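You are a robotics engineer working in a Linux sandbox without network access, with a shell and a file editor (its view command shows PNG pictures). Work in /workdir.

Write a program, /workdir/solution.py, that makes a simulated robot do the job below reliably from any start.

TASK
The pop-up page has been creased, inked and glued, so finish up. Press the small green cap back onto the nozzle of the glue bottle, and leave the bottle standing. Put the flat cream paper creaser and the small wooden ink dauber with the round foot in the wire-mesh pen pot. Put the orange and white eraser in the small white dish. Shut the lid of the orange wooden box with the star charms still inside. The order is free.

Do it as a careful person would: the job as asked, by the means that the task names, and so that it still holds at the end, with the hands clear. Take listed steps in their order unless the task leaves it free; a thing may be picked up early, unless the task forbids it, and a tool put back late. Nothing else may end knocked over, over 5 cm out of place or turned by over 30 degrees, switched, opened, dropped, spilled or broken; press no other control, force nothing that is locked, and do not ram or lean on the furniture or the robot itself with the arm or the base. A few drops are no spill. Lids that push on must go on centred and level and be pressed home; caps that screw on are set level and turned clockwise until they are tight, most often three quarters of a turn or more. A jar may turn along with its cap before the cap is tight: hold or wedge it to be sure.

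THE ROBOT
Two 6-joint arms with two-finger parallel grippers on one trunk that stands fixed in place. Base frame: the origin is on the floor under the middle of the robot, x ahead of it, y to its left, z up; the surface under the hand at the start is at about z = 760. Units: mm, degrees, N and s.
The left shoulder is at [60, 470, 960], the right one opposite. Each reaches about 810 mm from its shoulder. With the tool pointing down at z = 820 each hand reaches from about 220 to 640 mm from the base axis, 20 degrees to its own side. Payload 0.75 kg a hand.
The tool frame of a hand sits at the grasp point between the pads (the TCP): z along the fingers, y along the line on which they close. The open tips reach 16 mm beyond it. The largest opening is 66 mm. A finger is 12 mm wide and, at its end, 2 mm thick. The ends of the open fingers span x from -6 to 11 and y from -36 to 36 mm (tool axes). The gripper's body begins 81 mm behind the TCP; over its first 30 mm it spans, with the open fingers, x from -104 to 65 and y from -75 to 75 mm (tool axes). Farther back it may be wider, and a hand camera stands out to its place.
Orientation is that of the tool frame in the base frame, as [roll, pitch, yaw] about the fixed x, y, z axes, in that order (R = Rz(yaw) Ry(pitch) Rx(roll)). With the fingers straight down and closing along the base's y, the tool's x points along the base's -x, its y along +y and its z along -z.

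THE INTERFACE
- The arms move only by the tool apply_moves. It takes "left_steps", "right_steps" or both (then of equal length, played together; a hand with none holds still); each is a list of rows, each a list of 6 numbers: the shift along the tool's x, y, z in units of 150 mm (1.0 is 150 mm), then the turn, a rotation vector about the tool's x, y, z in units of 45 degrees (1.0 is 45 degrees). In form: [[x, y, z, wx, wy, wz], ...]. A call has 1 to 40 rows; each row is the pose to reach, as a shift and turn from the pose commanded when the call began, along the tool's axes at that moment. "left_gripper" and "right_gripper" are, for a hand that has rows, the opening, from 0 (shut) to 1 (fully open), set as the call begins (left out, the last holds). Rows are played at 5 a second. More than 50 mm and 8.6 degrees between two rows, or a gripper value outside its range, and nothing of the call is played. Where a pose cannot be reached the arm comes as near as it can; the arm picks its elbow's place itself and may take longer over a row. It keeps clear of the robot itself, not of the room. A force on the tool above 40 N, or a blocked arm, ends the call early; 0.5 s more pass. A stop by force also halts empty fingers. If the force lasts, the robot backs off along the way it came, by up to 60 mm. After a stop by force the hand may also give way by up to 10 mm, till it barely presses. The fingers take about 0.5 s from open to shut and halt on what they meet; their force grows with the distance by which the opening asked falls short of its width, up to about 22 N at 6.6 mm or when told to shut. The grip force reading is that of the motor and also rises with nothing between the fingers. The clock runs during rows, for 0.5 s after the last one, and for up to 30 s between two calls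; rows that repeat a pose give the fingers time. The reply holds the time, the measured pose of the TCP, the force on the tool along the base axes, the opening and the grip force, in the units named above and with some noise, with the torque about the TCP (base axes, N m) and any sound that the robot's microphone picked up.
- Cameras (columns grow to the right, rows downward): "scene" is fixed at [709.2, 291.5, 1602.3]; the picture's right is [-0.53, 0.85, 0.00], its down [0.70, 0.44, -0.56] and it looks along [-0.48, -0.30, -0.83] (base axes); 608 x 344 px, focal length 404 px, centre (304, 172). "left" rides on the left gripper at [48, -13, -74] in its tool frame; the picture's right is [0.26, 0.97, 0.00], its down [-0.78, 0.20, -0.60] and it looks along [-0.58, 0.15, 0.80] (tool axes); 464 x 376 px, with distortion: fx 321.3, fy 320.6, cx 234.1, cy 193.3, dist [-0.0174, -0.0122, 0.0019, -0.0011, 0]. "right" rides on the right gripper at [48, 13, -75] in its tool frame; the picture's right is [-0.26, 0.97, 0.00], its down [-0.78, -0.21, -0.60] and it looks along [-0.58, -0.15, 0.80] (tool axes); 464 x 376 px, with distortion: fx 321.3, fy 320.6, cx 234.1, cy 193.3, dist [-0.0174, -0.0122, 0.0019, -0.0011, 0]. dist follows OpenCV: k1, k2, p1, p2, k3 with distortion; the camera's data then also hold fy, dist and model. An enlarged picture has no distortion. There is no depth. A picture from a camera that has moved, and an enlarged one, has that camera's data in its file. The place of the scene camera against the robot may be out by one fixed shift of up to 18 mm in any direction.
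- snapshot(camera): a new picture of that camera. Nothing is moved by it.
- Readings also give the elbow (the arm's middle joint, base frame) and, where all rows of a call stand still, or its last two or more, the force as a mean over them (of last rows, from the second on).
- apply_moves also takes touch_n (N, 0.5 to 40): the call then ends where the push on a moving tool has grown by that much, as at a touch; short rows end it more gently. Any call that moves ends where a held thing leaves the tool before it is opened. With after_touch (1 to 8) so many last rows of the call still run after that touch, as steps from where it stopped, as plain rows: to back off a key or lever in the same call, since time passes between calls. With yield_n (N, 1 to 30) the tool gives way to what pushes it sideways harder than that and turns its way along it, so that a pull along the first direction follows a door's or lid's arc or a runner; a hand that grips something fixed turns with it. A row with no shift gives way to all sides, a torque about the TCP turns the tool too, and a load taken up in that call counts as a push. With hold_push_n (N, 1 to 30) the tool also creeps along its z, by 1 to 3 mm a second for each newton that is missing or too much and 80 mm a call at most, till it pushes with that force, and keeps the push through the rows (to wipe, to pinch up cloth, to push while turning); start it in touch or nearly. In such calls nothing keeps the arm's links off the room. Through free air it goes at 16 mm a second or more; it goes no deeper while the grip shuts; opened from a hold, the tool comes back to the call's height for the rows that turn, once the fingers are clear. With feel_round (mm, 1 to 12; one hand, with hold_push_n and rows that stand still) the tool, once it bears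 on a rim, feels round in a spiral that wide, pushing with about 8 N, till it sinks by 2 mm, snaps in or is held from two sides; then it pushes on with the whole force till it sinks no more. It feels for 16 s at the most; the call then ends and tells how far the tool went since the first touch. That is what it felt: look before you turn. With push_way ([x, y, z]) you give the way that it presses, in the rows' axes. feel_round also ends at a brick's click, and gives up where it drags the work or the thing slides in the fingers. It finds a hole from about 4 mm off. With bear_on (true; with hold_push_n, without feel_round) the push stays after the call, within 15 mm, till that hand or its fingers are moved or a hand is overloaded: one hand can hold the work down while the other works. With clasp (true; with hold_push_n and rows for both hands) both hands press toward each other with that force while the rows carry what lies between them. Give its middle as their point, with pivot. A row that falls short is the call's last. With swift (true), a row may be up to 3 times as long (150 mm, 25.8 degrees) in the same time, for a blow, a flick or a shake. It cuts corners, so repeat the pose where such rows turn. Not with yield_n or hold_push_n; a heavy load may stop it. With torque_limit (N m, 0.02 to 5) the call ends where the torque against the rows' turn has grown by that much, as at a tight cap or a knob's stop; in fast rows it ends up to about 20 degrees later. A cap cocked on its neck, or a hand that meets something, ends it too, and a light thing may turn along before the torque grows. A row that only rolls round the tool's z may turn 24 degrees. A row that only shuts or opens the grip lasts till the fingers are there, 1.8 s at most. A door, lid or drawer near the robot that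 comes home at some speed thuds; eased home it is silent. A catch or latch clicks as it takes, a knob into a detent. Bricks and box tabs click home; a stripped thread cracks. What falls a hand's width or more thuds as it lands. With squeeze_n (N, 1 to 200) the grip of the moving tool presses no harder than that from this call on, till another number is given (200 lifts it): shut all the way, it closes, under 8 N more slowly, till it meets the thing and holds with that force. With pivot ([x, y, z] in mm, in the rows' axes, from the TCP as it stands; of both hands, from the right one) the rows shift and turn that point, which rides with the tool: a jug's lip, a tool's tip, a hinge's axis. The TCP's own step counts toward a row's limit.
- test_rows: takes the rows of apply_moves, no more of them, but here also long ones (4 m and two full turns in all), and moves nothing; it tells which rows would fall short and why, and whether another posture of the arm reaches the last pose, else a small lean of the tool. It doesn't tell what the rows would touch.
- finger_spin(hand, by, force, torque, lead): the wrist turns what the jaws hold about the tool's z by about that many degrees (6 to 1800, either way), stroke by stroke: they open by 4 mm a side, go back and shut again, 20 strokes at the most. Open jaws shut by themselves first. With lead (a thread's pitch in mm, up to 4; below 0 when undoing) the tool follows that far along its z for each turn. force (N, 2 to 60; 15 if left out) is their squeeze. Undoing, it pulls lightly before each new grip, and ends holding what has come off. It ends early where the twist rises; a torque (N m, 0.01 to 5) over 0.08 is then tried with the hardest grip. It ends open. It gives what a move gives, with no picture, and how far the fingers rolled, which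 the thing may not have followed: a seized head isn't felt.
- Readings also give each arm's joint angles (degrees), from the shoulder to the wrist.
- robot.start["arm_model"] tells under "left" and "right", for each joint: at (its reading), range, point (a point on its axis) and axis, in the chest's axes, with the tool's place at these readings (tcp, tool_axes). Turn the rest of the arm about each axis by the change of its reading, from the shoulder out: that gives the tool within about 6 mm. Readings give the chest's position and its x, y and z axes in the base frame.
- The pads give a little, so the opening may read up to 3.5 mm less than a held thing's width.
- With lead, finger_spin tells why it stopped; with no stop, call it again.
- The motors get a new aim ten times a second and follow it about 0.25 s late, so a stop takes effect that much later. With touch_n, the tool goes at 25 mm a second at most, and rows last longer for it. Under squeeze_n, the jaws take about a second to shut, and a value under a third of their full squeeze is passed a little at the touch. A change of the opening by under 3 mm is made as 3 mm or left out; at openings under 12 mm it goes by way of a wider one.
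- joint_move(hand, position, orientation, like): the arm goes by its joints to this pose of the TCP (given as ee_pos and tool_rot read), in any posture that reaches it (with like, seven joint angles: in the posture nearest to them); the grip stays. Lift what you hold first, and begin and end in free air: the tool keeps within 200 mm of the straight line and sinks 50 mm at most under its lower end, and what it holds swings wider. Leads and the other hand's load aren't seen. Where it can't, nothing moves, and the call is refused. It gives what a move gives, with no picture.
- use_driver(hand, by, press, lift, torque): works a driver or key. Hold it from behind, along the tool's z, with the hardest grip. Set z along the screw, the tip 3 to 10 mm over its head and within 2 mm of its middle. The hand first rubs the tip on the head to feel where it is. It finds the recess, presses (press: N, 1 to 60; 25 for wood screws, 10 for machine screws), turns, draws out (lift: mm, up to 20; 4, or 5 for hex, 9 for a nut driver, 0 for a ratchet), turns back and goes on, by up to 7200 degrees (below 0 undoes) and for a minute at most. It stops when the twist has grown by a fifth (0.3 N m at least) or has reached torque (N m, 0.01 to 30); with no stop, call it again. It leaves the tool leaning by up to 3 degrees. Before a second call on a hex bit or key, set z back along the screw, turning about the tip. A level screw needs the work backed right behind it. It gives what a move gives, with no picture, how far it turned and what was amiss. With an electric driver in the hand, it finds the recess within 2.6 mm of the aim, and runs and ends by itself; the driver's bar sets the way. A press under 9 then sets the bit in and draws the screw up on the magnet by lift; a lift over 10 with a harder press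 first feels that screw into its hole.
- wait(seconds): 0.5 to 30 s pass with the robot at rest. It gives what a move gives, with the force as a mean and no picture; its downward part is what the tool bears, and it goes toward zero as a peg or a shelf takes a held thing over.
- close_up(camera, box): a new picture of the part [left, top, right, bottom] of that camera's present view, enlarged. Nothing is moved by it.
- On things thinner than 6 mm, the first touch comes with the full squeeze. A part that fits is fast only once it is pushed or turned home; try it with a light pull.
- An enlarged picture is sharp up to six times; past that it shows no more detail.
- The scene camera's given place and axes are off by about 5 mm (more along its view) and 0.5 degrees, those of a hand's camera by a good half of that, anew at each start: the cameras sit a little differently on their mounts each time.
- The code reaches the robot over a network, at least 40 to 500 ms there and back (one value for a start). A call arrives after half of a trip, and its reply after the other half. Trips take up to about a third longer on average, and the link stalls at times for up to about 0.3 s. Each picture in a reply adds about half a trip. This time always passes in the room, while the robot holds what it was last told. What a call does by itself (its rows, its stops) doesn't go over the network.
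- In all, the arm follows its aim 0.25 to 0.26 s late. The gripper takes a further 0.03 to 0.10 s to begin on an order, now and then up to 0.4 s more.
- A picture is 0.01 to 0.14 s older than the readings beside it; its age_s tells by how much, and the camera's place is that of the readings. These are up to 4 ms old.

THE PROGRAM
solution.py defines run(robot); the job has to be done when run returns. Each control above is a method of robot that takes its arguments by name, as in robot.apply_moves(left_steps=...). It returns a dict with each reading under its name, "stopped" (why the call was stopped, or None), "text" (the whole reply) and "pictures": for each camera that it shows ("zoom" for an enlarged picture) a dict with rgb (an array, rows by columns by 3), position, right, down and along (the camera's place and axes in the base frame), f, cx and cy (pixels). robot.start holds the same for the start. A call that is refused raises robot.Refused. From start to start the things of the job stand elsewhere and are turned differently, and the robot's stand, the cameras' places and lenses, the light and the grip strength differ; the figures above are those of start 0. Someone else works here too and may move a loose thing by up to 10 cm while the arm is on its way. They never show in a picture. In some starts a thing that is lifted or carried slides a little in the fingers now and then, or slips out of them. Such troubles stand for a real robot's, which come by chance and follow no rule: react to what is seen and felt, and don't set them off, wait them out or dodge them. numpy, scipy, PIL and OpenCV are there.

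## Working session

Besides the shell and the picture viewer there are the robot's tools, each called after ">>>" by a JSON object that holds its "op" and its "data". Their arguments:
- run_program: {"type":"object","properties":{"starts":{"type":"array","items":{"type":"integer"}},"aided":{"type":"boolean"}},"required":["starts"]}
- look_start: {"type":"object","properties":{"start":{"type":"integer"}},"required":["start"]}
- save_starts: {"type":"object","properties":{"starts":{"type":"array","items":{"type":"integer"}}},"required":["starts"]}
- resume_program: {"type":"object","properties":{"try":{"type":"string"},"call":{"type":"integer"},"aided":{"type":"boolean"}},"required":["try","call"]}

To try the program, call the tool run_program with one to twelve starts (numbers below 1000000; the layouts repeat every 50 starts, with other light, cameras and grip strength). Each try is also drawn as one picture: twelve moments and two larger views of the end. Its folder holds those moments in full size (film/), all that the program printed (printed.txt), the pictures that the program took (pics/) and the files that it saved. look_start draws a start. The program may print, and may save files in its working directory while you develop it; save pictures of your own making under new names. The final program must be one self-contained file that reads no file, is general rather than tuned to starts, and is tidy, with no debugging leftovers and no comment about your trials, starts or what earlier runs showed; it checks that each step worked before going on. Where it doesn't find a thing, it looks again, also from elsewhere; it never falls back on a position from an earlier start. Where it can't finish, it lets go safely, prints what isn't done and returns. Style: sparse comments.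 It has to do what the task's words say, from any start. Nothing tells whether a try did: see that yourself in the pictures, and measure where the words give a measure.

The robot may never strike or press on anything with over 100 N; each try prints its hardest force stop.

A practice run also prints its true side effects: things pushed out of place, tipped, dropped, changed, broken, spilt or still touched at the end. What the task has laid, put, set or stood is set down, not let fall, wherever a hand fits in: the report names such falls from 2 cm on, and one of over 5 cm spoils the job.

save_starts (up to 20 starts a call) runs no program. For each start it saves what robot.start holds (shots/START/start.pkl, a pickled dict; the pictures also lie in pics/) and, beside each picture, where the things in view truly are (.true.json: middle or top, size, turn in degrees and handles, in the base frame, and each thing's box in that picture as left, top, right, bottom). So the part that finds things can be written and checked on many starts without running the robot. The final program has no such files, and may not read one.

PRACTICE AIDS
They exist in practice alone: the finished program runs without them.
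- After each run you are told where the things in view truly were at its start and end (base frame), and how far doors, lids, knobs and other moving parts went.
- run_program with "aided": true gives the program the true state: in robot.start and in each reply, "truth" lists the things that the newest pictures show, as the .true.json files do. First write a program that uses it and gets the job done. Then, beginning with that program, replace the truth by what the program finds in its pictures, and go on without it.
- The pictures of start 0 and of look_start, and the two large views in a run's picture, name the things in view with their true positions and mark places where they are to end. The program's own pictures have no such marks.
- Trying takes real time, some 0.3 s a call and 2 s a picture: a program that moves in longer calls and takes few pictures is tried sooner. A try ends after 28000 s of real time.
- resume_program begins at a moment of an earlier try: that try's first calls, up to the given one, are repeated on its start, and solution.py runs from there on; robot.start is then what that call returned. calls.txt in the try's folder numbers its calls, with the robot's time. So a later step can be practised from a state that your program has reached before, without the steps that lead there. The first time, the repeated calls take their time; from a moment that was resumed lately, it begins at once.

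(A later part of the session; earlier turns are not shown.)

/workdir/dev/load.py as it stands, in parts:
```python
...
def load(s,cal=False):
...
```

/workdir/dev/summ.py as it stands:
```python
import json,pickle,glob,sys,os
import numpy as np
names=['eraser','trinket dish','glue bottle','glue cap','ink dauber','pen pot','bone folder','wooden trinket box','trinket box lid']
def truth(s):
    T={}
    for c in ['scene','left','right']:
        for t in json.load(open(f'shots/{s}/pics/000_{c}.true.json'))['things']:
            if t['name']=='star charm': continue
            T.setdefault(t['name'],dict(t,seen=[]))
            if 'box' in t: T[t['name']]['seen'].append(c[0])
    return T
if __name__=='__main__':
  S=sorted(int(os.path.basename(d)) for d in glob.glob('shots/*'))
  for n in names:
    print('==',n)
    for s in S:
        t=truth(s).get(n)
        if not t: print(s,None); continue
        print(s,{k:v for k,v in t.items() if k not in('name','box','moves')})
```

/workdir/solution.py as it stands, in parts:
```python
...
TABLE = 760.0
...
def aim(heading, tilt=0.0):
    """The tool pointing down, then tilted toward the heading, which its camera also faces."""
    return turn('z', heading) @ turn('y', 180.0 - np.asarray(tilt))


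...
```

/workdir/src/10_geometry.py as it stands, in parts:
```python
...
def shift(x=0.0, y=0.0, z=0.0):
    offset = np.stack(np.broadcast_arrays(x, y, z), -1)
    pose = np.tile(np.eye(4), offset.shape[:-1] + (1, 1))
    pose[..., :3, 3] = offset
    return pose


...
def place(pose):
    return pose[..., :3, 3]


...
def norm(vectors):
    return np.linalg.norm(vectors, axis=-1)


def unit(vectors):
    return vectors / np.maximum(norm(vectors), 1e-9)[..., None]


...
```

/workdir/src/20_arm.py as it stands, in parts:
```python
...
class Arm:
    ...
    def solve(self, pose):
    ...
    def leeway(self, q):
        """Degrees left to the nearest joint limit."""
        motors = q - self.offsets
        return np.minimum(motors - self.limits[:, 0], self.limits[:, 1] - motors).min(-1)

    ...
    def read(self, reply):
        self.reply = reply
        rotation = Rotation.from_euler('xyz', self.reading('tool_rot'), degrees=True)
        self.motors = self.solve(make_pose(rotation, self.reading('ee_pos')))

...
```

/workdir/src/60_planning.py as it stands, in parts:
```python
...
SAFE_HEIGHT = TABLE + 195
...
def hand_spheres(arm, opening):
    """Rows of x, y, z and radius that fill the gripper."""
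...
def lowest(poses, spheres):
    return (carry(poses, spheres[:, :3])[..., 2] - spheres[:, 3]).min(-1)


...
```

```bash
cd /workdir && cat src/65_world.py src/70_job.py dev/trace.py dev/exp9.py dev/exp10.py dev/vw.py dev/build.sh
```

```text
# ---------------------------------------------------------------- the table and what is on it

SEEN = 0.13
WORK_AREA = np.array([[230, -400], [570, 470]])
# Place, heading and tilt of the left hand for looking over the table; the right hand mirrors them.
LOOKOUTS = [(300, 380, 1010, 0, -10), (260, 230, 1020, 0, -5), (270, 70, 1020, -10, 0), (400, 200, 1000, -80, 0),
            (430, 300, 1000, -140, -10), (330, 130, 1000, 30, -20), (360, 330, 990, -40, 15)]
PARKING = (240, 470, 1080, 0, 0)


class World:
    """Knows where the things are, and keeps that up to date from pictures."""

    def __init__(self, robot, arms):
        self.arms, self.scene = arms, Camera(robot)
        self.things = {thing.name: thing for thing in make_things()}
        self.room = Thing('room', [], [Block([-200, -700, 600], [200, 700, TABLE + 72])])
        self.room.pose = np.eye(4)

    def obstacles(self, *ignored):
        return [thing for thing in (self.room, *self.things.values()) if thing.pose is not None and thing not in ignored]

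    def scene_mosaic(self):
        """As few enlarged pictures as cover the work area."""
        frame, views = self.scene.present_frame(), []
        pixels = frame.project(np.transpose(grid(*(np.arange(a + 20, b, 20) for a, b in WORK_AREA.T), [TABLE])))
        pixels, half = pixels[frame.contains(pixels)], frame.size / 6
        middles = np.transpose(grid(*(np.linspace(a, b - a, 25) for a, b in zip(half, frame.size))))
        while len(pixels) > 8:
            covered = np.all(np.abs(pixels - middles[:, None]) < half - 2, -1)
            best = covered.sum(1).argmax()
            views.append(self.scene.shoot(middles[best], 3))
            pixels = pixels[~covered[best]]
        return views

    def hand_views(self, arm, lookouts):
        views = []
        for lookout in lookouts:
            arm.go_to(*lookout)
            views.append(arm.camera.shoot())
        arm.go_to(*PARKING)
        return views

    def calibrate(self):
        """Returns the pictures that it took."""
        fingertips, hand_views = [], []
        for arm in self.arms:
            arm.anchor()
            arm.go_to(*PARKING)
        scene_views = self.scene_mosaic()
        for arm in self.arms:
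            arm.go_to(*LOOKOUTS[0])
            arm.grip(46)
            view = arm.camera.shoot(arm.camera.frame.centre - [0, 43], 2)
            fingertips.append((view, arm.width, find_finger_corners(view, arm.width)))
            arm.grip(OPENING)
            hand_views += self.hand_views(arm, LOOKOUTS)
        if not Calibration(self.arms, scene_views, hand_views, fingertips).solve():
            raise Trouble('the cameras could not be matched to each other')
        views = scene_views + hand_views
        for camera in (self.scene, *(arm.camera for arm in self.arms)):
            camera.wood = wood_tint([view for view in views if view.camera is camera])
        self.mark_clutter(scene_views)
        return views

    def mark_clutter(self, views):
        """The craft things lie beyond the bare strip of the table."""
        images, middle = [from_above(view) for view in views], np.abs(MAP_CORNER[1] + np.arange(MAP_SHAPE[1])) < 250
        share = sum(bare_wood(*image) @ middle for image in images) / (sum(1.0 * valid @ middle for _, valid in images) + 1)
        self.bare = MAP_CORNER[0] + np.flatnonzero(share > 0.25)[[0, -1]]
        self.room.solids += [Block([self.bare[1] + 50, -700, 600], [900, 700, TABLE + 15]),
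                             Block([self.bare[1] + 110, -700, 600], [900, 700, TABLE + 65])]

    def identify(self, thing, views, area=WORK_AREA):
        """Whether the thing shows anywhere in the area, in any of the ways it may rest."""
        for rest in thing.rests:
            pose, fit = search(thing, rest, views, *area)
            if fit > SEEN:
                thing.pose, thing.rest, thing.fit = pose, rest, fit
                if isinstance(thing, Box):
                    self.measure_lid(views)
                return True
        return False

    def measure_lid(self, views):
        box, angles = self.things['box'], np.arange(0, 126, 2)
        fits = [agreement([Box.LID], (box.pose @ Box.HINGE @ turn('y', angle))[None], views, 1.5)[0][0] for angle in angles]
        box.set_lid(angles[np.argmax(fits)])

    def track(self, thing, views, wanted):
        """Whether the pictures show the thing. They replace what is known if it is wanted or has been moved."""
        pose, fit = refine(thing.parts, thing.pose, views, yaw_step=thing.yaw_step(thing.pose))
        if fit < 0.75 * thing.fit and agreement(thing.parts, thing.pose[None], views, 3)[1][0] > 0.4:
            other, other_fit = search(thing, thing.rest, views, thing.middle[:2] - 125, thing.middle[:2] + 125, thing.bottom)
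            if other_fit > max(fit + 0.05, 0.55 * thing.fit):
                pose, fit = other, other_fit
        if fit > SEEN and (wanted or (fit > 0.55 * thing.fit and norm(place(pose) - place(thing.pose)) > 8)):
            thing.pose = pose
        return fit > SEEN

    def pictures(self, arm, point, span):
        return [self.scene.shoot_at(point, span), arm.camera.shoot_at(point, span)]

    def watch(self, arm, wanted):
        """Looks whether anything has been moved. Returns whether the wanted thing was seen."""
        views = [self.scene.shoot_at(np.r_[WORK_AREA.mean(0), TABLE], 750), *self.pictures(arm, wanted.middle, wanted.size + 90)]
        for thing in self.obstacles(self.room, wanted):
            if thing.loose:
                self.track(thing, views, False)
        return self.track(wanted, views, True)

    def inspect_load(self, arm):
        """Measures how the held thing has slid between the fingers."""
        thing, plane = arm.load, arm.pose @ turn('x', 90)
        pose = arm.pose @ arm.in_hand
        views = self.pictures(arm, carry(pose, thing.points).mean(0), thing.size + 30)
        before = agreement(thing.parts, pose[None], views, 1.0, 100)[0][0]
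        for _ in range(2):
            pose, fit = refine(thing.parts, pose, views, plane, min(400 / thing.size, 12))
        if fit > max(before + 0.03, SEEN):
            arm.in_hand = inverse(arm.pose) @ pose


# ---------------------------------------------------------------- the job

class Hand(Arm):
    """An arm that knows what it holds, and how to move over the table."""

    load = in_hand = None

    def follow(self, path, step=30.0, **options):
        stopped = super().follow(path, step, **options)
        if self.load and self.width < 0.4 * self.load.width:
            self.load = None
            raise Trouble('it slipped out of the fingers')
        if stopped:
            raise Trouble(f'the arm stopped: {stopped}')

    def lifted(self, poses):
        bottom = lowest(poses, hand_spheres(self, OPENING))
        if self.load:
            bottom = np.minimum(bottom, lowest(poses @ self.in_hand, thing_spheres(self.load)))
        return lifted(self, poses, bottom)

    def travel(self, target):
        """Goes from one pose high over the table to another."""
        path = subdivide(np.array([self.joints, self.solve(target)]), 12)
        raised = self.solve(self.lifted(self.forward(path)))
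        raised += 360 * np.round((path - raised) / 360)
        self.follow(np.clip(raised, *(self.limits + self.offsets[:, None] + [-4, 4]).T)[1:], 36)

    def go_to(self, x, y, z, heading, tilt):
        self.travel(shift(x, self.sign * y, z) @ aim(self.sign * heading, tilt))

    def along(self, way, step=20.0):
        self.follow(np.vstack([self.line(end, start) for start, end in zip([self.pose, *way], way)]), step)

    def arrive(self, target, tolerance=0.8):
        self.settle(carry(target, FINGERTIPS[None])[0], FINGERTIPS, tolerance)

    def rise(self):
        if self.lifted(self.pose)[2, 3] > self.pose[2, 3] + 5:
            self.along([self.lifted(self.pose)])
        self.anchor()


class Job:
    def __init__(self, robot):
        self.robot = robot
        self.arms = [Hand(robot, side) for side in ('left', 'right')]
        self.world = World(robot, self.arms)
        self.things = self.world.things

    def engage(self, arm):
        """Gets the other arm out of the way."""
        for other in self.arms:
            if other is not arm and abs(other.pose[1, 3]) < PARKING[1] - 30:
                other.go_to(*PARKING)

    def approach(self, arm, target, plan):
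        """Brings the hand to the standoff of the planned way, looking before each stage. Returns the way."""
        self.engage(arm)
        way = plan()
        arm.travel(way[-1])
        for last in (False, True):
            seen = self.world.watch(arm, target)
            if arm.load and last:
                self.world.inspect_load(arm)
            before, way = way, plan()
            if last and not seen:
                target.pose = None
                raise Trouble(f'the {target.name} is not where it was')
            if np.abs(as_vector(inverse(before[0]) @ way[0])).max() > 14:
                raise Trouble(f'the {target.name} has been moved')
            arm.along(way[4:5] if last else way[:3:-1])
        return way

    def plan_pick(self, goal, arms):
        """The cheapest arm and grasp from which the goal can be reached, or None."""
        thing, plans = goal.thing, []
        for arm in arms:
            grasps = Grasps(arm, thing, self.world.obstacles(thing))

            def cost(numbers):
                in_hand = inverse(grasps.poses(numbers[:, :4])) @ thing.pose
                return grasps.cost(numbers[:, :4]) + goal.cost(arm, numbers[:, 4:], in_hand, self.world)

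            numbers, total = optimise(cost, grasps.LOW + goal.LOW, grasps.HIGH + goal.HIGH)
            plans.append((total, grasps, numbers[None, :4]))
        total, grasps, numbers = min(plans, key=lambda plan: plan[0])
        return (grasps, numbers) if total < IMPOSSIBLE else None

    def pick(self, grasps, numbers):
        arm, thing = grasps.arm, grasps.thing

        def plan():
            if grasps.cost(numbers)[0] >= IMPOSSIBLE:
                raise Trouble(f'the way to the {thing.name} is no longer free')
            return grasps.ways(grasps.poses(numbers))[0]

        arm.grip(grasps.opening)
        way = self.approach(arm, thing, plan)
        arm.along(way[3:0:-1], 12)
        arm.arrive(way[1])
        arm.along(way[:1], 5)
        arm.arrive(way[0])
        arm.grip(0, rows=5)
        if abs(arm.width - thing.width + 1) > 5:
            arm.grip(grasps.opening)
            arm.along(way[1:5])
            raise Trouble(f'the fingers missed the {thing.name}')
        in_hand = inverse(arm.pose) @ thing.pose
        ends = carry(in_hand, thing.grips)
        arm.load, arm.in_hand = thing, shift(y=-np.interp(numbers[0, 3], [0, 1], ends[:, 1])) @ in_hand
        thing.pose = None
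        arm.along(way[1:])
        return arm

    def put(self, arm, goal):
        thing = arm.load

        def cost(numbers):
            return goal.cost(arm, numbers, arm.in_hand, self.world)

        def plan():
            if cost(numbers[None])[0] >= IMPOSSIBLE:
                raise Trouble(f'there is no room for the {thing.name}')
            return goal.ways(arm, goal.poses(numbers[None])[0], arm.in_hand)[0]

        numbers, _ = optimise(cost, goal.LOW, goal.HIGH)
        way = self.approach(arm, goal.target, plan)
        arm.arrive(way[4])
        goal.insert(arm, way, self.world)
        thing.pose, thing.loose, arm.load = arm.pose @ arm.in_hand, False, None
        arm.grip(arm.width + goal.RELEASE, rows=5)
        arm.along(way[1:5], 10)
        return way

    def find(self, thing):
        """Looks for a thing with the scene camera, then also from above with each hand."""
        for arm in self.arms:
            arm.go_to(*PARKING)
        views = self.world.scene_mosaic()
        for arm in self.arms:
            views += self.world.hand_views(arm, LOOKOUTS[1:5])
        if not self.world.identify(thing, views):
            raise Trouble(f'the {thing.name} is nowhere to be seen')

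    def transfer(self, goal):
        thing = goal.thing
        for needed in (goal.target, thing):
            if needed.pose is None and not any(arm.load is needed for arm in self.arms):
                self.find(needed)
        arm = next((arm for arm in self.arms if arm.load is thing), None)
        if arm is None:
            plan = self.plan_pick(goal, self.arms)
            if plan is None:
                raise Trouble(f'no hand can bring the {thing.name} to the {goal.target.name}')
            arm = self.pick(*plan)
        way = self.put(arm, goal)
        arm.along(way[5:])

    def attempt(self, step, *arguments):
        for _ in range(6):
            try:
                step(*arguments)
                return True
            except Trouble as trouble:
                print(f'Trying again: {trouble}.')
                for arm in self.arms:
                    arm.rise()
        return False



# dev only: tracing
import pickle
np.set_printoptions(suppress=True, precision=1, linewidth=190)
_log = open('trace.txt', 'w')
def log(*a): print(*a, file=_log, flush=True)
class Spy:
    def __init__(self, robot): self.robot = robot; self.start = robot.start; self.n = 0; self.last = robot.start; self.Refused = robot.Refused; self.truth = {}
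    def __getattr__(self, name):
        def call(**k):
            r = getattr(self.robot, name)(**k); self.n += 1
            for t in r.get('truth') or []: self.truth[t['name']] = t
            if name != 'close_up':
                self.last = r
                extra = [l for l in r['text'].split('\n') if l and not any(l.startswith(p) for p in ('left_', 'right_', 'time_s', 'chest', 'truth'))]
                if r['stopped'] or any('ound' in l for l in extra): log('   call', self.n, name, r['stopped'], extra)
            return r
        return call
def say(arm, tag):
    r = arm.reply
    log('#%d' % arm.robot.n, tag, 't%.0f' % r['time_s'], arm.side, 'tip', carry(arm.pose, FINGERTIPS[None])[0], 'F', arm.reading('wrist_force'), 'w', arm.width)
def wrap(cls, name, after):
    f = getattr(cls, name)
    def g(self, *a, **k):
        r = f(self, *a, **k); after(self, r, *a); return r
    setattr(cls, name, g)
wrap(World, 'identify', lambda W, r, t, *a: log('identify', t.name, r, None if t.pose is None else place(t.pose), '%.2f' % t.fit, getattr(t, 'angle', '')))
wrap(World, 'calibrate', lambda W, r: log('calibrated; bare', W.bare, 'call', W.arms[0].robot.n))
wrap(Job, 'plan_pick', lambda J, r, goal, *a: log('plan', goal.thing.name, r and (r[0].arm.side, r[1])))
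wrap(Job, 'pick', lambda J, arm, *a: say(arm, 'picked'))
wrap(Job, 'put', lambda J, r, arm, goal: (say(arm, 'put'), log('   at', place(goal.thing.pose), 'tilt %.0f' % tilt_of(r[0]))))
wrap(Hand, 'grip', lambda arm, r, *a: say(arm, 'grip %.0f' % a[0]))
_track = World.track
def track(self, t, views, wanted):
    p = t.pose; r = _track(self, t, views, wanted); d = place(t.pose) - place(p)
    if wanted or d.any(): log('   track', t.name, r, d, 'fit %.2f/%.2f' % (agreement(t.parts, t.pose[None], views, 1.0, 100)[0][0], t.fit), len(views), 'call', self.arms[0].robot.n)
    return r
World.track = track
_insp = World.inspect_load
def insp(self, arm):
    h = arm.in_hand; _insp(self, arm); log('   slid', as_vector(inverse(h) @ arm.in_hand), 'call', arm.robot.n)
World.inspect_load = insp
_dump = open('views.pkl', 'wb')
def dump(tag, t, pose, views, arm):
    pickle.dump(dict(tag=tag, name=t.name, pose=pose, rest=t.rest, fit=t.fit, tool=arm.pose, side=arm.side, call=arm.robot.n, truth=dict(arm.robot.truth),
                     views=[dict(rgb=v.rgb, f=v.f, centre=v.centre, size=v.size, pose=v.pose, wood=v.camera.wood, cam=v.camera.name) for v in views]), _dump); _dump.flush()
_pics = World.pictures
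def pics(self, arm, point, span):
    V = _pics(self, arm, point, span); C = [(t, t.pose) for t in self.things.values() if t.pose is not None] + ([(arm.load, arm.pose @ arm.in_hand)] if arm.load else [])
    t, p = min(C, key=lambda c: norm(carry(c[1], c[0].points).mean(0) - point)); dump('load' if t is arm.load else 'look', t, p, V, arm)
    return V
World.pictures = pics
R = []
def rec(arm, tag, point=FINGERTIPS):
    J = np.array([as_vector(inverse(arm.pose) @ arm.forward(arm.joints + .01*e))/.01 for e in np.eye(6)])
    R.append(dict(dq=arm.command - arm.motors, J=J, pose=arm.pose, F=arm.reading('wrist_force'), M=arm.reading('moment')))
    say(arm, tag); log('      cap', carry(arm.pose @ arm.in_hand, np.zeros((1, 3)))[0] if arm.load else '', 'dq', (arm.command - arm.motors).round(2).tolist())
def insert(self, arm, way, world):
    log('bottle', place(self.target.pose)); c = place(arm.in_hand)
    for dz in (22, 14, 10, 6, 4, 2, 0, -2, -4, -6, -8):
        g = shift(z=dz) @ way[0]; arm.along([g], 5)
        if dz > 12: arm.arrive(g, .6); world.pictures(arm, carry(arm.pose, c[None])[0], 60)
        rec(arm, 'dz %d' % dz)
        if arm.pose[2, 3] - g[2, 3] > 2.5: break
    world.pictures(arm, carry(arm.pose, c[None])[0], 60)
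    _play = arm.play
    def play(*a, **k): r = _play(*a, **k); rec(arm, 'press'); return r
    arm.play = play; arm.press(c, [3, 6, 9, 12, 15, 18, 21, 24, 27, 27, 20, 13, 6, 0, -3]); del arm.play
    world.pictures(arm, carry(arm.pose, c[None])[0], 60)
OnNozzle.insert = insert
def run(robot):
    job = Job(Spy(robot)); W = job.world; T = job.things
    views = W.calibrate()
    for t in T.values(): W.identify(t, views)
    arm = job.arms[1]; S = LidStroke(arm, T['box'], W.obstacles(T['box'])); u, c = optimise(S.cost, S.LOW, S.HIGH); log('lid', u, c)
    arm.grip(0); arm.travel(S.ways(u[None])[0][-1]); W.watch(arm, T['box']); way = S.ways(u[None])[0][::-1]
    arm.along(way[:5])
    for k, p in enumerate(way[5:]):
        arm.along([p], 8); say(arm, 'lid %d' % k); W.scene.shoot_at(T['box'].middle, 150); log('     lid', {k: v for k, v in job.robot.truth['trinket box lid'].items() if k in ('centre', 'angle', 'turned_to', 'at', 'moves')}, job.robot.truth['wooden trinket box']['centre'])
    for f in (5, 10, 15, 20, 25): arm.press(FINGERTIPS, [f, 0]); say(arm, 'pressed %d' % f)
    arm.rise(); W.measure_lid(W.pictures(arm, T['box'].middle, 150)); log('lid angle', T['box'].angle)
    job.attempt(job.transfer, OnNozzle(T['cap'], T['bottle']))
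    W.pictures(arm, T['cap'].middle, 60)
    job.attempt(job.transfer, StandingInPot(T['dauber'], T['pot'])); W.pictures(job.arms[0], T['pot'].middle, 150)
    for a in job.arms: a.go_to(*PARKING)
    W.scene.shoot_at(T['cap'].middle, 60)
    pickle.dump(R, open('rec.pkl', 'wb'))
def run(robot):
    job = Job(Spy(robot)); W = job.world
    views = W.calibrate(); rng = np.random.default_rng(1); extra = []
    tips = []
    for arm in job.arms:
        n = 40000
        P = shift(rng.uniform(240, 520, n), arm.sign*rng.uniform(-120, 400, n), 900) @ aim(rng.uniform(-180, 180, n), rng.uniform(-60, 28, n))
        P = arm.lifted(P); q = arm.solve(P); C = P @ arm.camera.mount
        d = C[:, :3, :3] @ unit(np.array([0, -0.25, 1])); hit = place(C) + d*((TABLE - C[:, 2, 3])/d[:, 2])[:, None]
        ok = (arm.leeway(q) > 4) & (d[:, 2] < -.55) & (np.abs(hit[:, 0] - 385) < 50) & (np.abs(hit[:, 1] - 30) < 340) & (place(P)[:, 0] > 230)
        q = q[ok]; S = [0]; z = q/[20, 15, 30, 40, 25, 70]
        while len(S) < 26: S.append(int(np.min(norm(z[:, None] - z[S]), 1).argmax()))
        S = list(S); cur = arm.joints
        while S:
            k = min(S, key=lambda k: np.abs(q[k] - cur).max()); S.remove(k); cur = q[k]
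            arm.travel(arm.forward(cur)); v = arm.camera.shoot(); v.lag = arm.command - arm.motors; extra.append(v)
        arm.go_to(*PARKING)
    D = lambda v: dict({k: x for k, x in v.__dict__.items() if k not in ('camera', 'levels')}, cam=v.camera.name)
    pickle.dump(dict(start=robot.start, views=[D(v) for v in views], extra=[D(v) for v in extra], tips=[(D(v), w, p) for v, w, p in CAL[0].fingertips], errors=CAL[0].errors), open('log.pkl', 'wb'))
CAL = []
wrap(Calibration, 'solve', lambda C, r: CAL.append(C))
# python dev/vw.py run_dir name[,name] first last [cols scale]: overlays of believed pose on logged views
exec(open('/workdir/dev/load.py').read())
from mont import mont
def records(d):
    f=open(d+'/views.pkl','rb')
    while True:
        try: r=pickle.load(f)
        except Exception: return
        V=[]
        for x in r['views']:
            v=View.__new__(View); v.__dict__.update(x); v.camera=types.SimpleNamespace(wood=x['wood'],name=x['cam']); v.levels={}; V.append(v)
        r['views']=V; yield r
if __name__=='__main__':
    ims=[]
    for r in records(sys.argv[1]):
        if (sys.argv[2]=='all' or r['name'] in sys.argv[2].split(',')) and int(sys.argv[3])<=r['call']<=int(sys.argv[4]):
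            for v in r['views']:
                im=draw(v,[(TH[r['name']].parts,r['pose'])],1,70); im=im[:,72:536] if im.shape[1]>500 else im
                im=np.ascontiguousarray(im); cv2.putText(im,'%d %s'%(r['call'],r['tag']),(5,25),0,.8,(255,0,0),2); ims.append(im)
    mont(ims,'dev/m.png',int(sys.argv[5]) if len(sys.argv)>5 else 4,float(sys.argv[6]) if len(sys.argv)>6 else .7)
#!/bin/sh
cd /workdir; cat src/*.py "$@" > solution.py; python3 -c "import ast;ast.parse(open('solution.py').read())"
```

```bash
cd /workdir && cat dev/load.py dev/plan1.py dev/det2.py dev/kin6.py; ls runs; ls runs/017_start0 runs/016*; cat shots/0/pics/*scene.true.json | head -c 2500
```

```text
from scipy.optimize import least_squares
import sys,pickle,glob,time,os,types
sys.path.insert(0,'/workdir/dev')
exec(''.join(open(f).read() for f in sorted(glob.glob('/workdir/src/*.py'))))
np.set_printoptions(suppress=True, precision=1, linewidth=190)
LOGS={int(p.split('start')[1].split('/')[0]):p for p in sorted(glob.glob('/workdir/runs/009_*/log.pkl')+glob.glob('/workdir/runs/01[12]_*/log.pkl'))}
def mkview(d,cam):
    v=View.__new__(View); v.__dict__.update(d); v.pose=v.given_pose; v.camera=cam; v.levels={}
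    if cam.arm: v.motors=cam.arm.solve(v.given_pose@inverse(cam.given_mount))
    return v
def load(s,cal=False):
    L=pickle.load(open(LOGS[s],'rb')); robot=types.SimpleNamespace(start=L['start'])
    arms=[Arm(robot,k) for k in('left','right')]; A=dict(left=arms[0].camera,right=arms[1].camera,low=arms[1].camera); sc=Camera(robot)
    scene=[mkview(d,sc) for d in L['scene']]
    hand=[mkview(d,A[k]) for k,d in L['hand'] if k!='low']; low=[mkview(d,A[k]) for k,d in L['hand'] if k=='low']
    tips=[(mkview(d,A[k]),float(w)) for k,w,d in L['tips']]
    tips=[(v,w,find_finger_corners(v,w)) for v,w in tips]
    if cal:
        C=Calibration(arms,scene,tips); C._apply(pickle.load(open('/workdir/dev/cal_%d.pkl'%s,'rb'))[0])
        for v in scene+hand+low: v.pose=v.camera.true_pose(v)
        f='/workdir/dev/wood_%d.pkl'%s
        if not os.path.exists(f): pickle.dump([wood_tint([v for v in scene[1:]+hand if v.camera is c]) for c in (sc,A['left'],A['right'])],open(f,'wb'))
        sc.wood,A['left'].wood,A['right'].wood=pickle.load(open(f,'rb'))
    return L,arms,scene,hand,low,tips
TN={'eraser':'eraser','dish':'trinket dish','bottle':'glue bottle','cap':'glue cap','dauber':'ink dauber','pot':'pen pot','creaser':'bone folder','box':'wooden trinket box'}
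def true_pose(name,T):
    t=T[TN[name]]; return shift(*t['centre'][:2],760)@turn('z',t['yaw']+(90 if name=='box' else 0))
def draw(v,items,k=2,count=400):
    im=cv2.resize(np.ascontiguousarray(v.rgb[...,::-1]),None,fx=k,fy=k,interpolation=cv2.INTER_CUBIC)
    for parts,pose in items:
        if ((place(pose)-place(v.pose))@v.pose[:3,2])<30: continue
        P,N,C=outline(parts,pose,v,count)
        for u in (v.project(carry(pose,P))+0.5)*k-0.5:
            if np.abs(u).max()<5000: cv2.circle(im,tuple(int(x) for x in (u*4).round()),4,(0,0,255),-1,cv2.LINE_AA,2)
    return im

from summ import truth
YS=dict(eraser=8,creaser=4,box=6)

TH={t.name:t for t in make_things()}; PARTS={n:t.parts for n,t in TH.items()}
exec(open('/workdir/dev/load.py').read())
L,arms,scene,hand,low,tips=load(0,True)
for s in map(int,sys.argv[1:]):
    T=truth(s); TH={t.name:t for t in make_things()}
    try:
        for n in TN: TH[n].pose=true_pose(n,T)
    except KeyError: continue
    TH['box'].set_lid(0); o=[]; t0=time.time()
    for n,G,tg in (('eraser',InDish,'dish'),('cap',OnNozzle,'bottle'),('dauber',StandingInPot,'pot'),('creaser',LeaningInPot,'pot')):
        th=TH[n]; obs=[t for t in TH.values() if t is not th]; goal=G(th,TH[tg]); R=[]
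        for arm in arms:
            g=Grasps(arm,th,obs)
            def cost(u): return g.cost(u[:,:4])+goal.cost(arm,u[:,4:],inverse(g.poses(u[:,:4]))@th.pose,[t for t in obs if not (n=='cap' and t.name=='bottle')])
            u,c=optimise(cost,g.LOW+goal.LOW,g.HIGH+goal.HIGH); R.append((c,arm.side,u,g))
        c,side,u,g=min(R,key=lambda r:r[0]); p=goal.poses(u[None,4:])[0][0]; tool=p@inverse(th.pose)@g.poses(u[None,:4])[0]; th.pose=p
        o.append('%s %s c%.0f t%.0f/%.0f %s'%(n[:3],side[0],c,u[1],tilt_of(tool),('a%.1f '%u[3] if n=='creaser' else '')+' '.join('%.0f'%x for x in u[5:])))
    print(s,' | '.join(o),'%.0fs'%(time.time()-t0),flush=True)
exec(open('/workdir/dev/load.py').read())
TH['box'].set_lid(110)
for s in map(int,sys.argv[2:]):
    L,arms,scene,hand,low,tips=load(s,True); T=truth(s); V=scene[1:]+hand; G=pickle.load(open('dev/gauge_%d.pkl'%s,'rb')); o=[]; t0=time.time()
    for n in (TN if sys.argv[1]=='all' else sys.argv[1].split(',')):
        p0=G@true_pose(n,T)
        p,f=search(TH[n],TH[n].rests[0],V,(230,-340),(560,420))
        d=as_vector(inverse(p0)@p)
        o.append('%s %s %.2f'%(n[:3],' '.join('%4.1f'%x for x in (d[[0,1,5]] if n in YS else (place(p)-place(p0))[:2])),f))
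    print(s,'|'.join(o),'%.0fs'%(time.time()-t0),flush=True)
exec(open('/workdir/dev/kin1.py').read().split("if __name__")[0])
C,X=load2(sys.argv[1]); V=C.hand_views+X
for v in V+C.scene_views: v.pose=v.given_pose
C.errors*=0; t0=time.time(); print(C.solve(V),len(C.links),len(V),time.time()-t0); print(C.errors)
LK=[l for l in C.links if len(l[1])>=25]; e0=C.errors.copy(); F0=[a.flaws for a in C.arms]
tip=lambda v:carry(v.camera.true_pose(v)@inverse(v.camera.mount),FINGERTIPS[None])[0]
FAULT[:]=[2,.5]; C._adjust(.35,[2,2]); ref=np.array([tip(l[0]) for l in LK]); e0=C.errors.copy()
z=np.array([l[0].motors for l in LK])/[20,15,30,40,25,70]; side=np.array([l[0].cam=='left' for l in LK])
for f in ([1,.2],[.5,.1],[1,.1],[.5,.2],[2,.2],[1,.35],[2,.5]):
    FAULT[:]=f; o=[]
    for n in (9,14):
        E=[]; rng=np.random.default_rng(0)
        for rep in range(6):
            S=[]
            for s in (0,1):
                I=np.flatnonzero(side==s); T=[rng.choice(I)]
                while len(T)<n: T.append(I[np.min(norm(z[I][:,None]-z[T]),1).argmax()])
                S+=T
            C.links=[LK[i] for i in S]; C.errors=e0.copy(); t0=time.time(); C._adjust(.35,[10,2,2]); dt=time.time()-t0
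            e=np.array([tip(l[0]) for l in LK])-ref; E.append(e[~np.isin(np.arange(len(e)),S)]-e.mean(0)*[1,1,0])
        E=np.vstack(E); o.append('n%d xy %.2f z %.2f max %.1f'%(n,np.sqrt((E[:,:2]**2).sum(1).mean()),np.sqrt((E[:,2]**2).mean()),np.percentile(norm(E),97)))
    print(f,' | '.join(o),'%.1fs'%dt,flush=True)
003_start4
004_start4
005_start0
005_start7
006_start7
007_start0
007_start3
007_start7
008_start0
008_start3
008_start6
009_start0
009_start3
010_start0
011_start1
011_start2
012_start10
012_start11
012_start4
012_start5
012_start6
012_start7
012_start8
012_start9
013_start1
014_start0
015_start0
016_start0
017_start0
017_start3
017_start5
runs/016_start0:
calls.txt
film
film.png
pics
printed.txt
rec.pkl
solution.py
trace.txt
views.pkl

runs/017_start0:
calls.txt
film
film.png
lin.pkl
log.pkl
pics
printed.txt
reg.pkl
solution.py
trace.txt
views.pkl
{"time_s": 0.0, "things": [{"name": "eraser", "centre": [265.0, -47.0, 766.0], "size": [62.0, 22.0, 12.0], "yaw": 70.0, "tilt": 0, "foot_top_z": [760.0, 772.0], "box": [278, 161, 299, 184]}, {"name": "trinket dish", "centre": [322.0, 101.0, 773.0], "size": [100.0, 98.0, 25.0], "yaw": -77.0, "tilt": 0, "foot_top_z": [760.0, 785.0], "box": [307, 196, 351, 235]}, {"name": "glue bottle", "centre": [470.0, -72.0, 845.0], "size": [38.0, 38.0, 170.0], "yaw": -3.0, "tilt": 0, "foot_top_z": [760.0, 930.0], "box": [212, 194, 238, 239]}, {"name": "ink dauber", "centre": [463.0, 288.0, 795.0], "size": [32.0, 32.0, 70.0], "yaw": -168.0, "tilt": 0, "foot_top_z": [760.0, 830.0], "box": [365, 303, 383, 325]}, {"name": "pen pot", "centre": [448.0, 100.0, 809.0], "size": [80.0, 80.0, 98.0], "yaw": -99.0, "tilt": 0, "foot_top_z": [760.0, 858.0], "box": [277, 226, 319, 282]}, {"name": "trinket box lid", "centre": [480.0, -180.0, 821.0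], "handles": [[493.0, -168.0, 857.0]], "moves": "turns", "axis": [0.0, 1.0, 0.0], "pivot": [466.0, -180.0, 788.0], "now": 110.0, "shut_open": [0.0, 110.0], "box": [159, 185, 208, 214]}, {"name": "bone folder", "centre": [303.0, 305.0, 763.0], "size": [151.0, 20.0, 6.0], "yaw": 150.0, "tilt": 0, "foot_top_z": [760.0, 766.0], "box": [385, 240, 442, 273]}, {"name": "star charm", "centre": [422.0, -152.0, 765.0], "size": [22.0, 23.0, 3.0], "yaw": -81.0, "tilt": 0, "foot_top_z": [764.0, 767.0]}, {"name": "wooden trinket box", "centre": [430.0, -180.0, 774.0], "size": [100.0, 70.0, 28.0], "yaw": -90.0, "tilt": 0, "foot_top_z": [760.0, 788.0], "box": [176, 172, 229, 217]}, {"name": "star charm", "centre": [439.0, -181.0, 765.0], "size": [22.0, 23.0, 3.0], "yaw": -61.0, "tilt": 0, "foot_top_z": [764.0, 767.0], "box": [197, 195, 206, 203]}, {"name": "star charm", "centre": [423.0, -210.0, 765.0], "size": [22.0, 23.0, 3.0], "yaw": -41.0, "tilt": 0, "foot_top_z": [764.0, 767.0], "box": [192, 185, 201, 192]}, {"name": "glue cap", "centre": [450.0, 20.0, 771.0], "size": [14.0, 14.0, 21.0], "yaw": -90.0, "tilt": 0, "foot_top_z": [760.0, 781.0], "box": [265, 240, 271, 248]}, {"name": "kelp sticker", "centre": [543.0, -104.0, 774.0], "corners": [[557.0, -132.0, 774.0], [557.0, -75.0, 774.0], [529.0, -75.0, 774.0], [529.0, -132.0, 774.0]], "top_z": 774.0, "own_corners": [[529.0, -75.0, 774.0], [529.0, -132.0, 774.0], [557.0, -132.0, 774.0], [557.0, -75.0, 774.0]], "lies_open": 1.0, "box": [182, 237, 210, 260]}, {"name": "sailing boat chipboard shape", "centre": 
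```

View /workdir/start0/pics/000_scene.png

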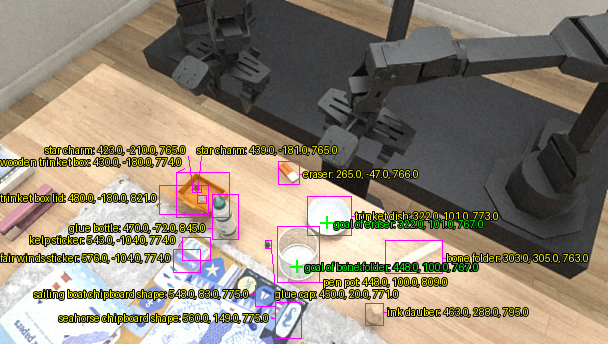

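```bash
cd /workdir && cat > dev/look1.py <<'EOF'
exec(open('/workdir/dev/load.py').read())
L,arms,scene,hand,low,tips=load(0,True); arm=arms[0]; arm.offsets=arm.offsets*0
print(arm.limits, arms[1].limits)
rng=np.random.default_rng(int(sys.argv[1])); n=200000
U=np.c_[rng.integers(23,53,n)*10, rng.integers(-12,42,n)*10, rng.integers(97,106,n)*10, rng.integers(-18,18,n)*10, rng.integers(-11,6,n)*5].astype(float)
P=shift(*U[:,:3].T)@aim(U[:,3],U[:,4]); q=arm.solve(P); C=P@arm.camera.mount
low=lowest(P,hand_spheres(arm,66))
d=C[:,:3,:3]@unit(np.array([0,-.25,1])); hit=place(C)+d*((TABLE-C[:,2,3])/d[:,2])[:,None]
ok=(low>SAFE_HEIGHT)&(low<SAFE_HEIGHT+30)&(arm.leeway(q)>8)&(q[:,2]>40)&(np.abs(q[:,3])<70)&(q[:,4]>25)&(np.abs(q[:,5])<160)&(d[:,2]<-.62)&(np.abs(hit[:,0]-390)<40)&(np.abs(hit[:,1]-60)<300)
U,q,hit=U[ok],q[ok],hit[ok]; print(len(U), q.min(0), q.max(0))
z=np.c_[q/[20,15,30,40,25,70],hit[:,1]/120]; S=[0]
while len(S)<14: S.append(int(np.min(norm(z[:,None]-z[S]),1).argmax()))
# k-medoid style relaxation keeps them off the extremes
for it in range(1):
    own=norm(z[:,None]-z[S]).argmin(1)
    S=[int(np.flatnonzero(own==k)[norm(z[own==k]-(0.6*z[S[k]]+0.4*z[own==k].mean(0))).argmin()]) for k in range(len(S))]
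park=arm.solve(shift(240,470,1080)@aim(0,0)); Q=np.vstack([park,q[S]]); D=np.abs(Q[:,None]-Q).max(-1)+norm(Q[:,None,:3]-Q[:,:3])
best=None
for rep in range(300):
    o=list(rng.permutation(len(S))+1); f=lambda o:sum(D[a,b] for a,b in zip([0]+o,o+[0])); imp=True
    while imp:
        imp=False
        for i in range(len(o)):
            for j in range(i+2,len(o)+1):
                t=o[:i]+o[i:j][::-1]+o[j:]
                if f(t)<f(o)-1e-6: o=t; imp=True
    if best is None or f(o)<f(best): best=o
    if rep>20: break
for k in best: print(tuple(int(x) for x in U[S[k-1]]),',',q[S[k-1]].round(),hit[S[k-1]][:2].round())
print(f(best))
EOF
export OMP_NUM_THREADS=1 OPENBLAS_NUM_THREADS=1; python3 dev/look1.py 1; cat runs/016_start0/trace.txt | cut -c1-170 | head -90
```

```text
[[-169.   169. ]
 [-176.8  -14.8]
 [  24.   160.8]
 [-169.   169. ]
 [  14.   120. ]
 [-169.1  168.9]] [[-169.   169. ]
 [-176.8  -14.8]
 [  24.   160.8]
 [-169.   169. ]
 [  14.   120. ]
 [-168.9  169.1]]
7289 [ -89.2 -147.2   40.   -70.    25.1 -159.9] [ 25.8 -35.3 149.7  69.3 111.9 160. ]
(420, 380, 990, 90, -45) , [  8. -73.  97. -46.  79. -67.] [397. 261.]
(270, 390, 990, 150, -50) , [  -3. -135.  146.  -35.   38. -132.] [383. 297.]
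(360, 360, 970, 150, -30) , [ -16. -100.  123.  -12.   38. -158.] [393. 319.]
(360, 130, 990, 110, -50) , [ -38.  -80.  109.  -58.   28. -104.] [387. -14.]
(390, -30, 980, 100, -45) , [ -50.  -53.   69.  -35.   39. -129.] [ 388. -147.]
(480, 230, 990, 110, 5) , [ -31.  -50.   51.    3.   93. -141.] [427. 312.]
(280, 210, 990, 30, 20) , [-61. -81.  97.  21.  75. -97.] [423. 323.]
(320, 70, 990, -80, 0) , [-57. -54.  58.  -0.  86.  23.] [353.   3.]
(320, 200, 990, -110, -50) , [-63. -55.  72.  36. 108.  47.] [392. 328.]
(510, 350, 990, -160, 5) , [-14. -54.  57.  -3.  91. 146.] [428. 297.]
(360, 310, 980, -180, -15) , [-33. -88. 106.   9.  60. 143.] [353. 291.]
(290, 50, 980, 150, -45) , [-73. -72.  97.  49.  39. 105.] [378. -26.]
(260, 270, 990, 170, -50) , [ -74. -107.  133.   58.   54.   83.] [398. 221.]
(240, 410, 990, -60, 20) , [  -0. -119.  129.  -18.   71.   64.] [353. 267.]
1592.952970493604
#11 grip 46 t14 left tip [294.1 380.  994.2] F [-6.9  2.2 -1.1] w 46.1
#13 grip 66 t16 left tip [294.6 379.9 994.5] F [-8.3  3.2 -3.3] w 65.9
#30 grip 46 t48 right tip [ 295.1 -379.   993.8] F [-10.1  -3.4  -4.5] w 46.1
#32 grip 66 t50 right tip [ 295.4 -378.7  994. ] F [-6.3 -1.6 -2.7] w 65.9
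calibrated; bare [238 495] call 47
identify cap True [456.4  15.8 760. ] 0.41 
identify bottle True [475.7 -77.8 760. ] 0.39 
identify dauber True [469.1 284.  760. ] 0.40 
identify pot True [453.5  95.3 760. ] 0.52 
identify dish True [327.5  96.9 760. ] 0.68 
identify eraser True [270.3 -51.2 760. ] 0.47 
identify creaser True [307.1 302.2 760. ] 0.73 
identify box True [ 435.7 -185.5  760. ] 0.47 110
lid [16.6  0.   0. ] 3.0596175771665725e-07
#48 grip 0 t110 right tip [ 241.  -488.  1069.1] F [ 0.7 -0.2 -4.1] w 0.0
   track box True [-0.   0.5  0. ] fit 0.45/0.47 3 call 52
#54 lid 0 t119 right tip [ 497.4 -184.9  841. ] F [20.4 12.8 -3.1] w 0.0
     lid {'centre': [473.0, -180.0, 823.0], 'moves': 'turns'} [430.0, -180.0, 774.0]
#56 lid 1 t121 right tip [ 483.1 -185.4  845.1] F [20.  11.4 -1.7] w 0.0
     lid {'centre': [467.0, -180.0, 824.0], 'moves': 'turns'} [430.0, -180.0, 774.0]
#58 lid 2 t122 right tip [ 469.1 -186.1  846.2] F [18.1 11.1 -2.4] w 0.0
     lid {'centre': [460.0, -180.0, 824.0], 'moves': 'turns'} [430.0, -180.0, 774.0]
#60 lid 3 t124 right tip [ 455.4 -185.7  842.7] F [17.  10.7 -2.9] w 0.0
     lid {'centre': [452.0, -180.0, 822.0], 'moves': 'turns'} [430.0, -180.0, 774.0]
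#62 lid 4 t125 right tip [ 442.6 -185.9  837.6] F [15.6 11.2 -3.3] w 0.0
     lid {'centre': [430.0, -180.0, 791.0], 'moves': 'turns'} [430.0, -180.0, 774.0]
#64 lid 5 t127 right tip [ 431.4 -185.5  829.4] F [16.   9.8 -3.2] w 0.0
     lid {'centre': [430.0, -180.0, 791.0], 'moves': 'turns'} [430.0, -180.0, 774.0]
#66 lid 6 t129 right tip [ 422.7 -185.9  818.6] F [15.2 10.2 -4.5] w 0.0
     lid {'centre': [430.0, -180.0, 791.0], 'moves': 'turns'} [430.0, -180.0, 774.0]
#68 lid 7 t130 right tip [ 416.2 -185.4  804.7] F [3.  1.1 5.4] w 0.0
     lid {'centre': [430.0, -180.0, 791.0], 'moves': 'turns'} [430.0, -180.0, 774.0]
#70 lid 8 t132 right tip [ 414.7 -185.4  794.8] F [ 6.6  2.6 15. ] w 0.0
     lid {'centre': [430.0, -180.0, 791.0], 'moves': 'turns'} [430.0, -180.0, 774.0]
#73 pressed 5 t134 right tip [ 414.9 -185.2  794.8] F [-0.4 -1.4 12.2] w 0.0
#75 pressed 10 t137 right tip [ 415.  -185.1  794.8] F [-0.6 -1.3 13.1] w 0.0
#77 pressed 15 t139 right tip [ 414.9 -185.   794.9] F [-7.  -5.9  9.4] w 0.0
#79 pressed 20 t142 right tip [ 414.9 -185.   794.9] F [-0.9 -3.1 12.7] w 0.0
#81 pressed 25 t144 right tip [ 415.  -185.   794.8] F [-6.8 -4.  11.4] w 0.0
lid angle 0
plan cap ('right', array([[-160. ,  -30.5,   -0. ,    0.2]]))
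#85 grip 31 t152 right tip [ 414.4 -184.1  958.2] F [-1.9 -2.3 -6.6] w 31.0
   track cap True [-0.6 -0.3  0. ] fit 0.40/0.41 3 call 89
   track cap True [-0.2 -0.3  0. ] fit 0.32/0.41 3 call 93
#108 grip 0 t183 right tip [456.1  14.9 767.3] F [10.9 15.9 -0.8] w 12.2
#109 picked t186 right tip [430.3   6.3 954.9] F [ 1.   0.2 -7.1] w 12.2
   track bottle True [-0.1 -0.2  0. ] fit 0.33/0.39 3 call 114
   track bottle True [-0.1  0.   0. ] fit 0.32/0.39 3 call 118
   slid [-12.5  -4.7 -13.   -0.7   1.9  -0. ] call 120
   track bottle True [-0.1  0.   0. ] fit 0.35/0.39 3 call 125
   track bottle True [0.1 0.  0. ] fit 0.35/0.39 3 call 129
   slid [-1.3 -0.5 -1.7 -0.2  0.6 -0. ] call 131
bottle [475.6 -78.  760. ]
#146 dz 22 t225 right tip [481.5 -64.  957. ] F [ 0.7  0.5 -8.2] w 12.2
      cap [476.7 -77.3 934.4] dq [0.05, -2.87, -0.2, 0.34, -0.53, -0.21]
#155 dz 14 t233 right tip [480.8 -65.7 945.4] F [ 0.3  0.8 -7.7] w 12.2
      cap [475.9 -79.  922.8] dq [-0.09, -2.44, -0.79, 0.25, 0.02, -0.17]
#156 dz 10 t235 right tip [480.2 -65.6 940.6] F [3.  1.  5.7] w 12.2
      cap [475.3 -79.1 918.1] dq [0.07, -0.06, -0.28, 0.5, 0.03, -0.35]
#157 dz 6 t236 right tip [479.7 -65.3 935.4] F [-0.4  0.1  3.4] w 12.2
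      cap [474.8 -78.7 912.9] dq [-0.16, -0.22, -0.25, 0.2, -0.08, 0.12]
#158 dz 4 t237 right tip [480.7 -65.8 935.6] F [ 1.5  1.4 -6.3] w 12.2
      cap [475.7 -79.1 913. ] dq [-0.03, -2.58, -0.73, 0.17, -0.36, 0.34]
#159 dz 2 t238 right tip [481.1 -65.  936.2] F [16.1 10.7 -0.4] w 12.2
      cap [476.1 -78.3 913.6] dq [0.15, -2.39, 0.14, 0.3, -0.27, -0.2]
#160 dz 0 t239 right tip [479.8 -65.2 930.4] F [3.1 0.5 5.4] w 12.2
      cap [474.9 -78.6 907.8] dq [0.03, -0.03, -0.44, 0.33, 0.27, -0.42]
#161 dz -2 t240 right tip [479.2 -65.6 927.8] F [-14.8  -9.7  -1. ] w 12.2
      cap [474.  -79.  905.2] dq [-0.2, -0.13, -1.04, 0.37, 0.34, -0.54]
#162 dz -4 t241 right tip [481.7 -64.5 929.5] F [-1.6 -1.3  3.1] w 12.2
      cap [477.  -77.9 906.8] dq [-0.13, -0.64, -0.41, 0.39, -0.26, -0.14]
#163 dz -6 t242 right tip [480.1 -66.  925.3] F [12.6 10.6  0.4] w 12.2
      cap [475.  -79.3 902.7] dq [-0.05, -1.87, -0.28, 0.11, -0.11, -0.21]
#164 dz -8 t243 right tip [481.  -64.6 924.2] F [-8.6 -6.9  2.4] w 12.2
      cap [476.1 -77.8 901.5] dq [0.09, -0.05, -0.95, 0.16, 0.3, -0.29]
#167 press t244 right tip [480.4 -66.5 918.2] F [-7.1 -5.6  0.3] w 12.2
      cap [475.6 -80.2 895.8] dq [0.03, -0.2, -0.52, 0.2, 0.15, -0.32]
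#168 press t246 right tip [480.6 -65.9 910. ] F [3.5 2.1 7.3] w 12.2
      cap [475.8 -79.7 887.7] dq [-0.05, -0.18, 0.11, 0.07, 0.02, -0.44]
#169 press t247 right tip [482.1 -63.6 909.2] F [10.7  6.7 16.9] w 12.2
      cap [477.6 -76.8 886.5] dq [-0.19, 0.79, 0.49, -0.55, 0.73, -0.41]
#170 press t248 right tip [481. -64. 909.] F [ 8.1  9.1 17.5] w 12.2
      cap [476.5 -77.4 886.4] dq [-0.3, 1.28, 0.85, -1.01, 1.02, -0.31]
#171 press t249 right tip [480.1 -65.7 909.1] F [ 4.7  5.4 20. ] w 12.2
      cap [475.5 -79.2 886.5] dq [-0.34, 1.75, 1.21, -1.25, 0.8, -0.33]
#172 press t250 right tip [480.6 -66.5 908.8] F [ 0.4  3.9 22.8] w 12.2
      cap [476.  -80.  886.2] dq [-0.31, 2.18, 1.4, -1.68, 0.99, -0.19]
#173 press t252 right tip [480.9 -66.9 908.6] F [ 9.5  9.6 28.7] w 12.2
      cap [476.2 -80.5 886.1] dq [-0.34, 2.67, 1.65, -1.8, 1.16, -0.39]
#174 press t253 right tip [480.5 -67.  908.5] F [ 4.2  8.2 30.7] w 12.2
```

```bash
cd /workdir && sed -i 's/rng.integers(23,53,n)/rng.integers(27,53,n)/; s/(low>SAFE_HEIGHT)&(low<SAFE_HEIGHT+30)/(low>SAFE_HEIGHT+22)\&(low<SAFE_HEIGHT+45)\&(q[:,2]<135)/; s/rng.integers(-11,6,n)\*5/rng.integers(-9,7,n)*5/; s/d\[:,2\]<-.62/d[:,2]<-.5/; s/(np.abs(hit\[:,1\]-60)<300)/(np.abs(hit[:,1]-50)<310)/' dev/look1.py && export OMP_NUM_THREADS=1 OPENBLAS_NUM_THREADS=1; python3 dev/look1.py 1 | tail -17;  python3 dev/look1.py 2 | tail -15; python3 - <<'EOF'
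import pickle,glob
for s in range(0,30,2):
    S=pickle.load(open(f'/workdir/shots/{s}/start.pkl','rb')); p=S['pictures']['scene']; print(s,[round(x) for x in p['position']],round(p['f']),end=' | ')
EOF
```

```text
 [-168.9  169.1]]
4857 [ -82.3 -118.5   40.   -52.2   25.2 -159.8] [ 19.1 -37.5 134.1  51.6 111.9 159.9]
(310, 290, 1010, -80, 25) , [-22. -97. 111. -23.  64.  66.] [383.  60.]
(390, 350, 1000, -100, -15) , [-28. -77.  89.  14.  83.  69.] [409. 337.]
(290, 320, 1000, -180, -40) , [ -56. -110.  128.   41.   54.  105.] [389. 297.]
(290, 150, 1010, -170, -40) , [-73. -76.  95.  42.  72.  83.] [395. 144.]
(320, 10, 1010, 130, -40) , [-64. -68.  84.  15.  36. 157.] [367. -84.]
(500, 360, 1010, -160, 15) , [-11. -50.  48.  -8. 105. 148.] [355. 279.]
(460, 190, 1000, -110, 20) , [-27. -55.  59. -20.  84.  85.] [421.   2.]
(300, 40, 1000, -140, -30) , [-72. -44.  44.  28. 101.  71.] [355.  58.]
(450, 240, 1010, 40, -40) , [-17. -46.  50. -34. 108. -61.] [356. 193.]
(400, 20, 1000, 80, -40) , [ -42.  -52.   61.  -38.   63. -109.] [360. -73.]
(320, 150, 1000, 50, 20) , [ -60.  -64.   73.   19.   88. -112.] [421. 313.]
(380, 180, 1000, 100, -20) , [ -36.  -73.   86.  -15.   64. -131.] [361. 165.]
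(350, 290, 1000, 140, -40) , [ -27. -102.  123.  -16.   31. -156.] [411. 209.]
(390, 380, 1000, 100, -40) , [  7. -84. 106. -43.  71. -78.] [384. 279.]
1469.738576623873
(320, 380, 1010, 150, -40) , [ -10. -117.  131.  -20.   40. -149.] [396. 308.]
(360, 170, 1000, 100, -45) , [ -30.  -82.  105.  -49.   45. -101.] [358.  44.]
(440, 370, 1010, 70, -30) , [ -1. -67.  78. -28.  90. -68.] [400. 326.]
(460, 150, 1010, 60, -35) , [-26. -47.  49. -35.  91. -85.] [401.  94.]
(380, -70, 1000, 100, -40) , [ -54.  -46.   52.  -22.   50. -145.] [ 374. -171.]
(370, 160, 1010, 80, 15) , [ -50.  -56.   58.   12.   97. -130.] [372. 326.]
(280, 60, 1010, -30, 10) , [-64. -63.  68.   6.  77. -35.] [408.  16.]
(300, 190, 1010, -130, -35) , [-66. -68.  82.  31.  93.  61.] [368. 235.]
(300, 220, 1010, 160, -40) , [-60. -98. 118.  36.  44. 119.] [388. 162.]
(350, 20, 1000, 140, -40) , [-62. -65.  82.  23.  38. 144.] [411. -61.]
(330, -10, 1000, -170, -35) , [-73. -43.  44.  35.  85.  96.] [408. -19.]
(400, 80, 1000, -110, 25) , [-40. -53.  58. -24.  77.  74.] [ 350. -145.]
(450, 350, 1010, -110, 20) , [ -8. -67.  75. -20.  86. 104.] [409. 154.]
(320, 350, 1000, -60, 0) , [-25. -91. 104.  -0.  77.  35.] [377. 296.]
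1433.7919342528567
0 [709, 292, 1602] 404 | 2 [900, 353, 1473] 396 | 4 [860, 357, 1440] 435 | 6 [546, 764, 1844] 473 | 8 [903, -797, 1570] 473 | 10 [603, -483, 1485] 391 | 12 [448, 805, 1789] 473 | 14 [840, -376, 1393] 435 | 16 [771, 423, 1429] 461 | 18 [486, 624, 1538] 376 | 20 [892, 520, 1368] 440 | 22 [806, 466, 1392] 419 | 24 [598, 655, 1495] 376 | 26 [541, 516, 1552] 392 | 28 [550, 697, 1446] 371 | 
```

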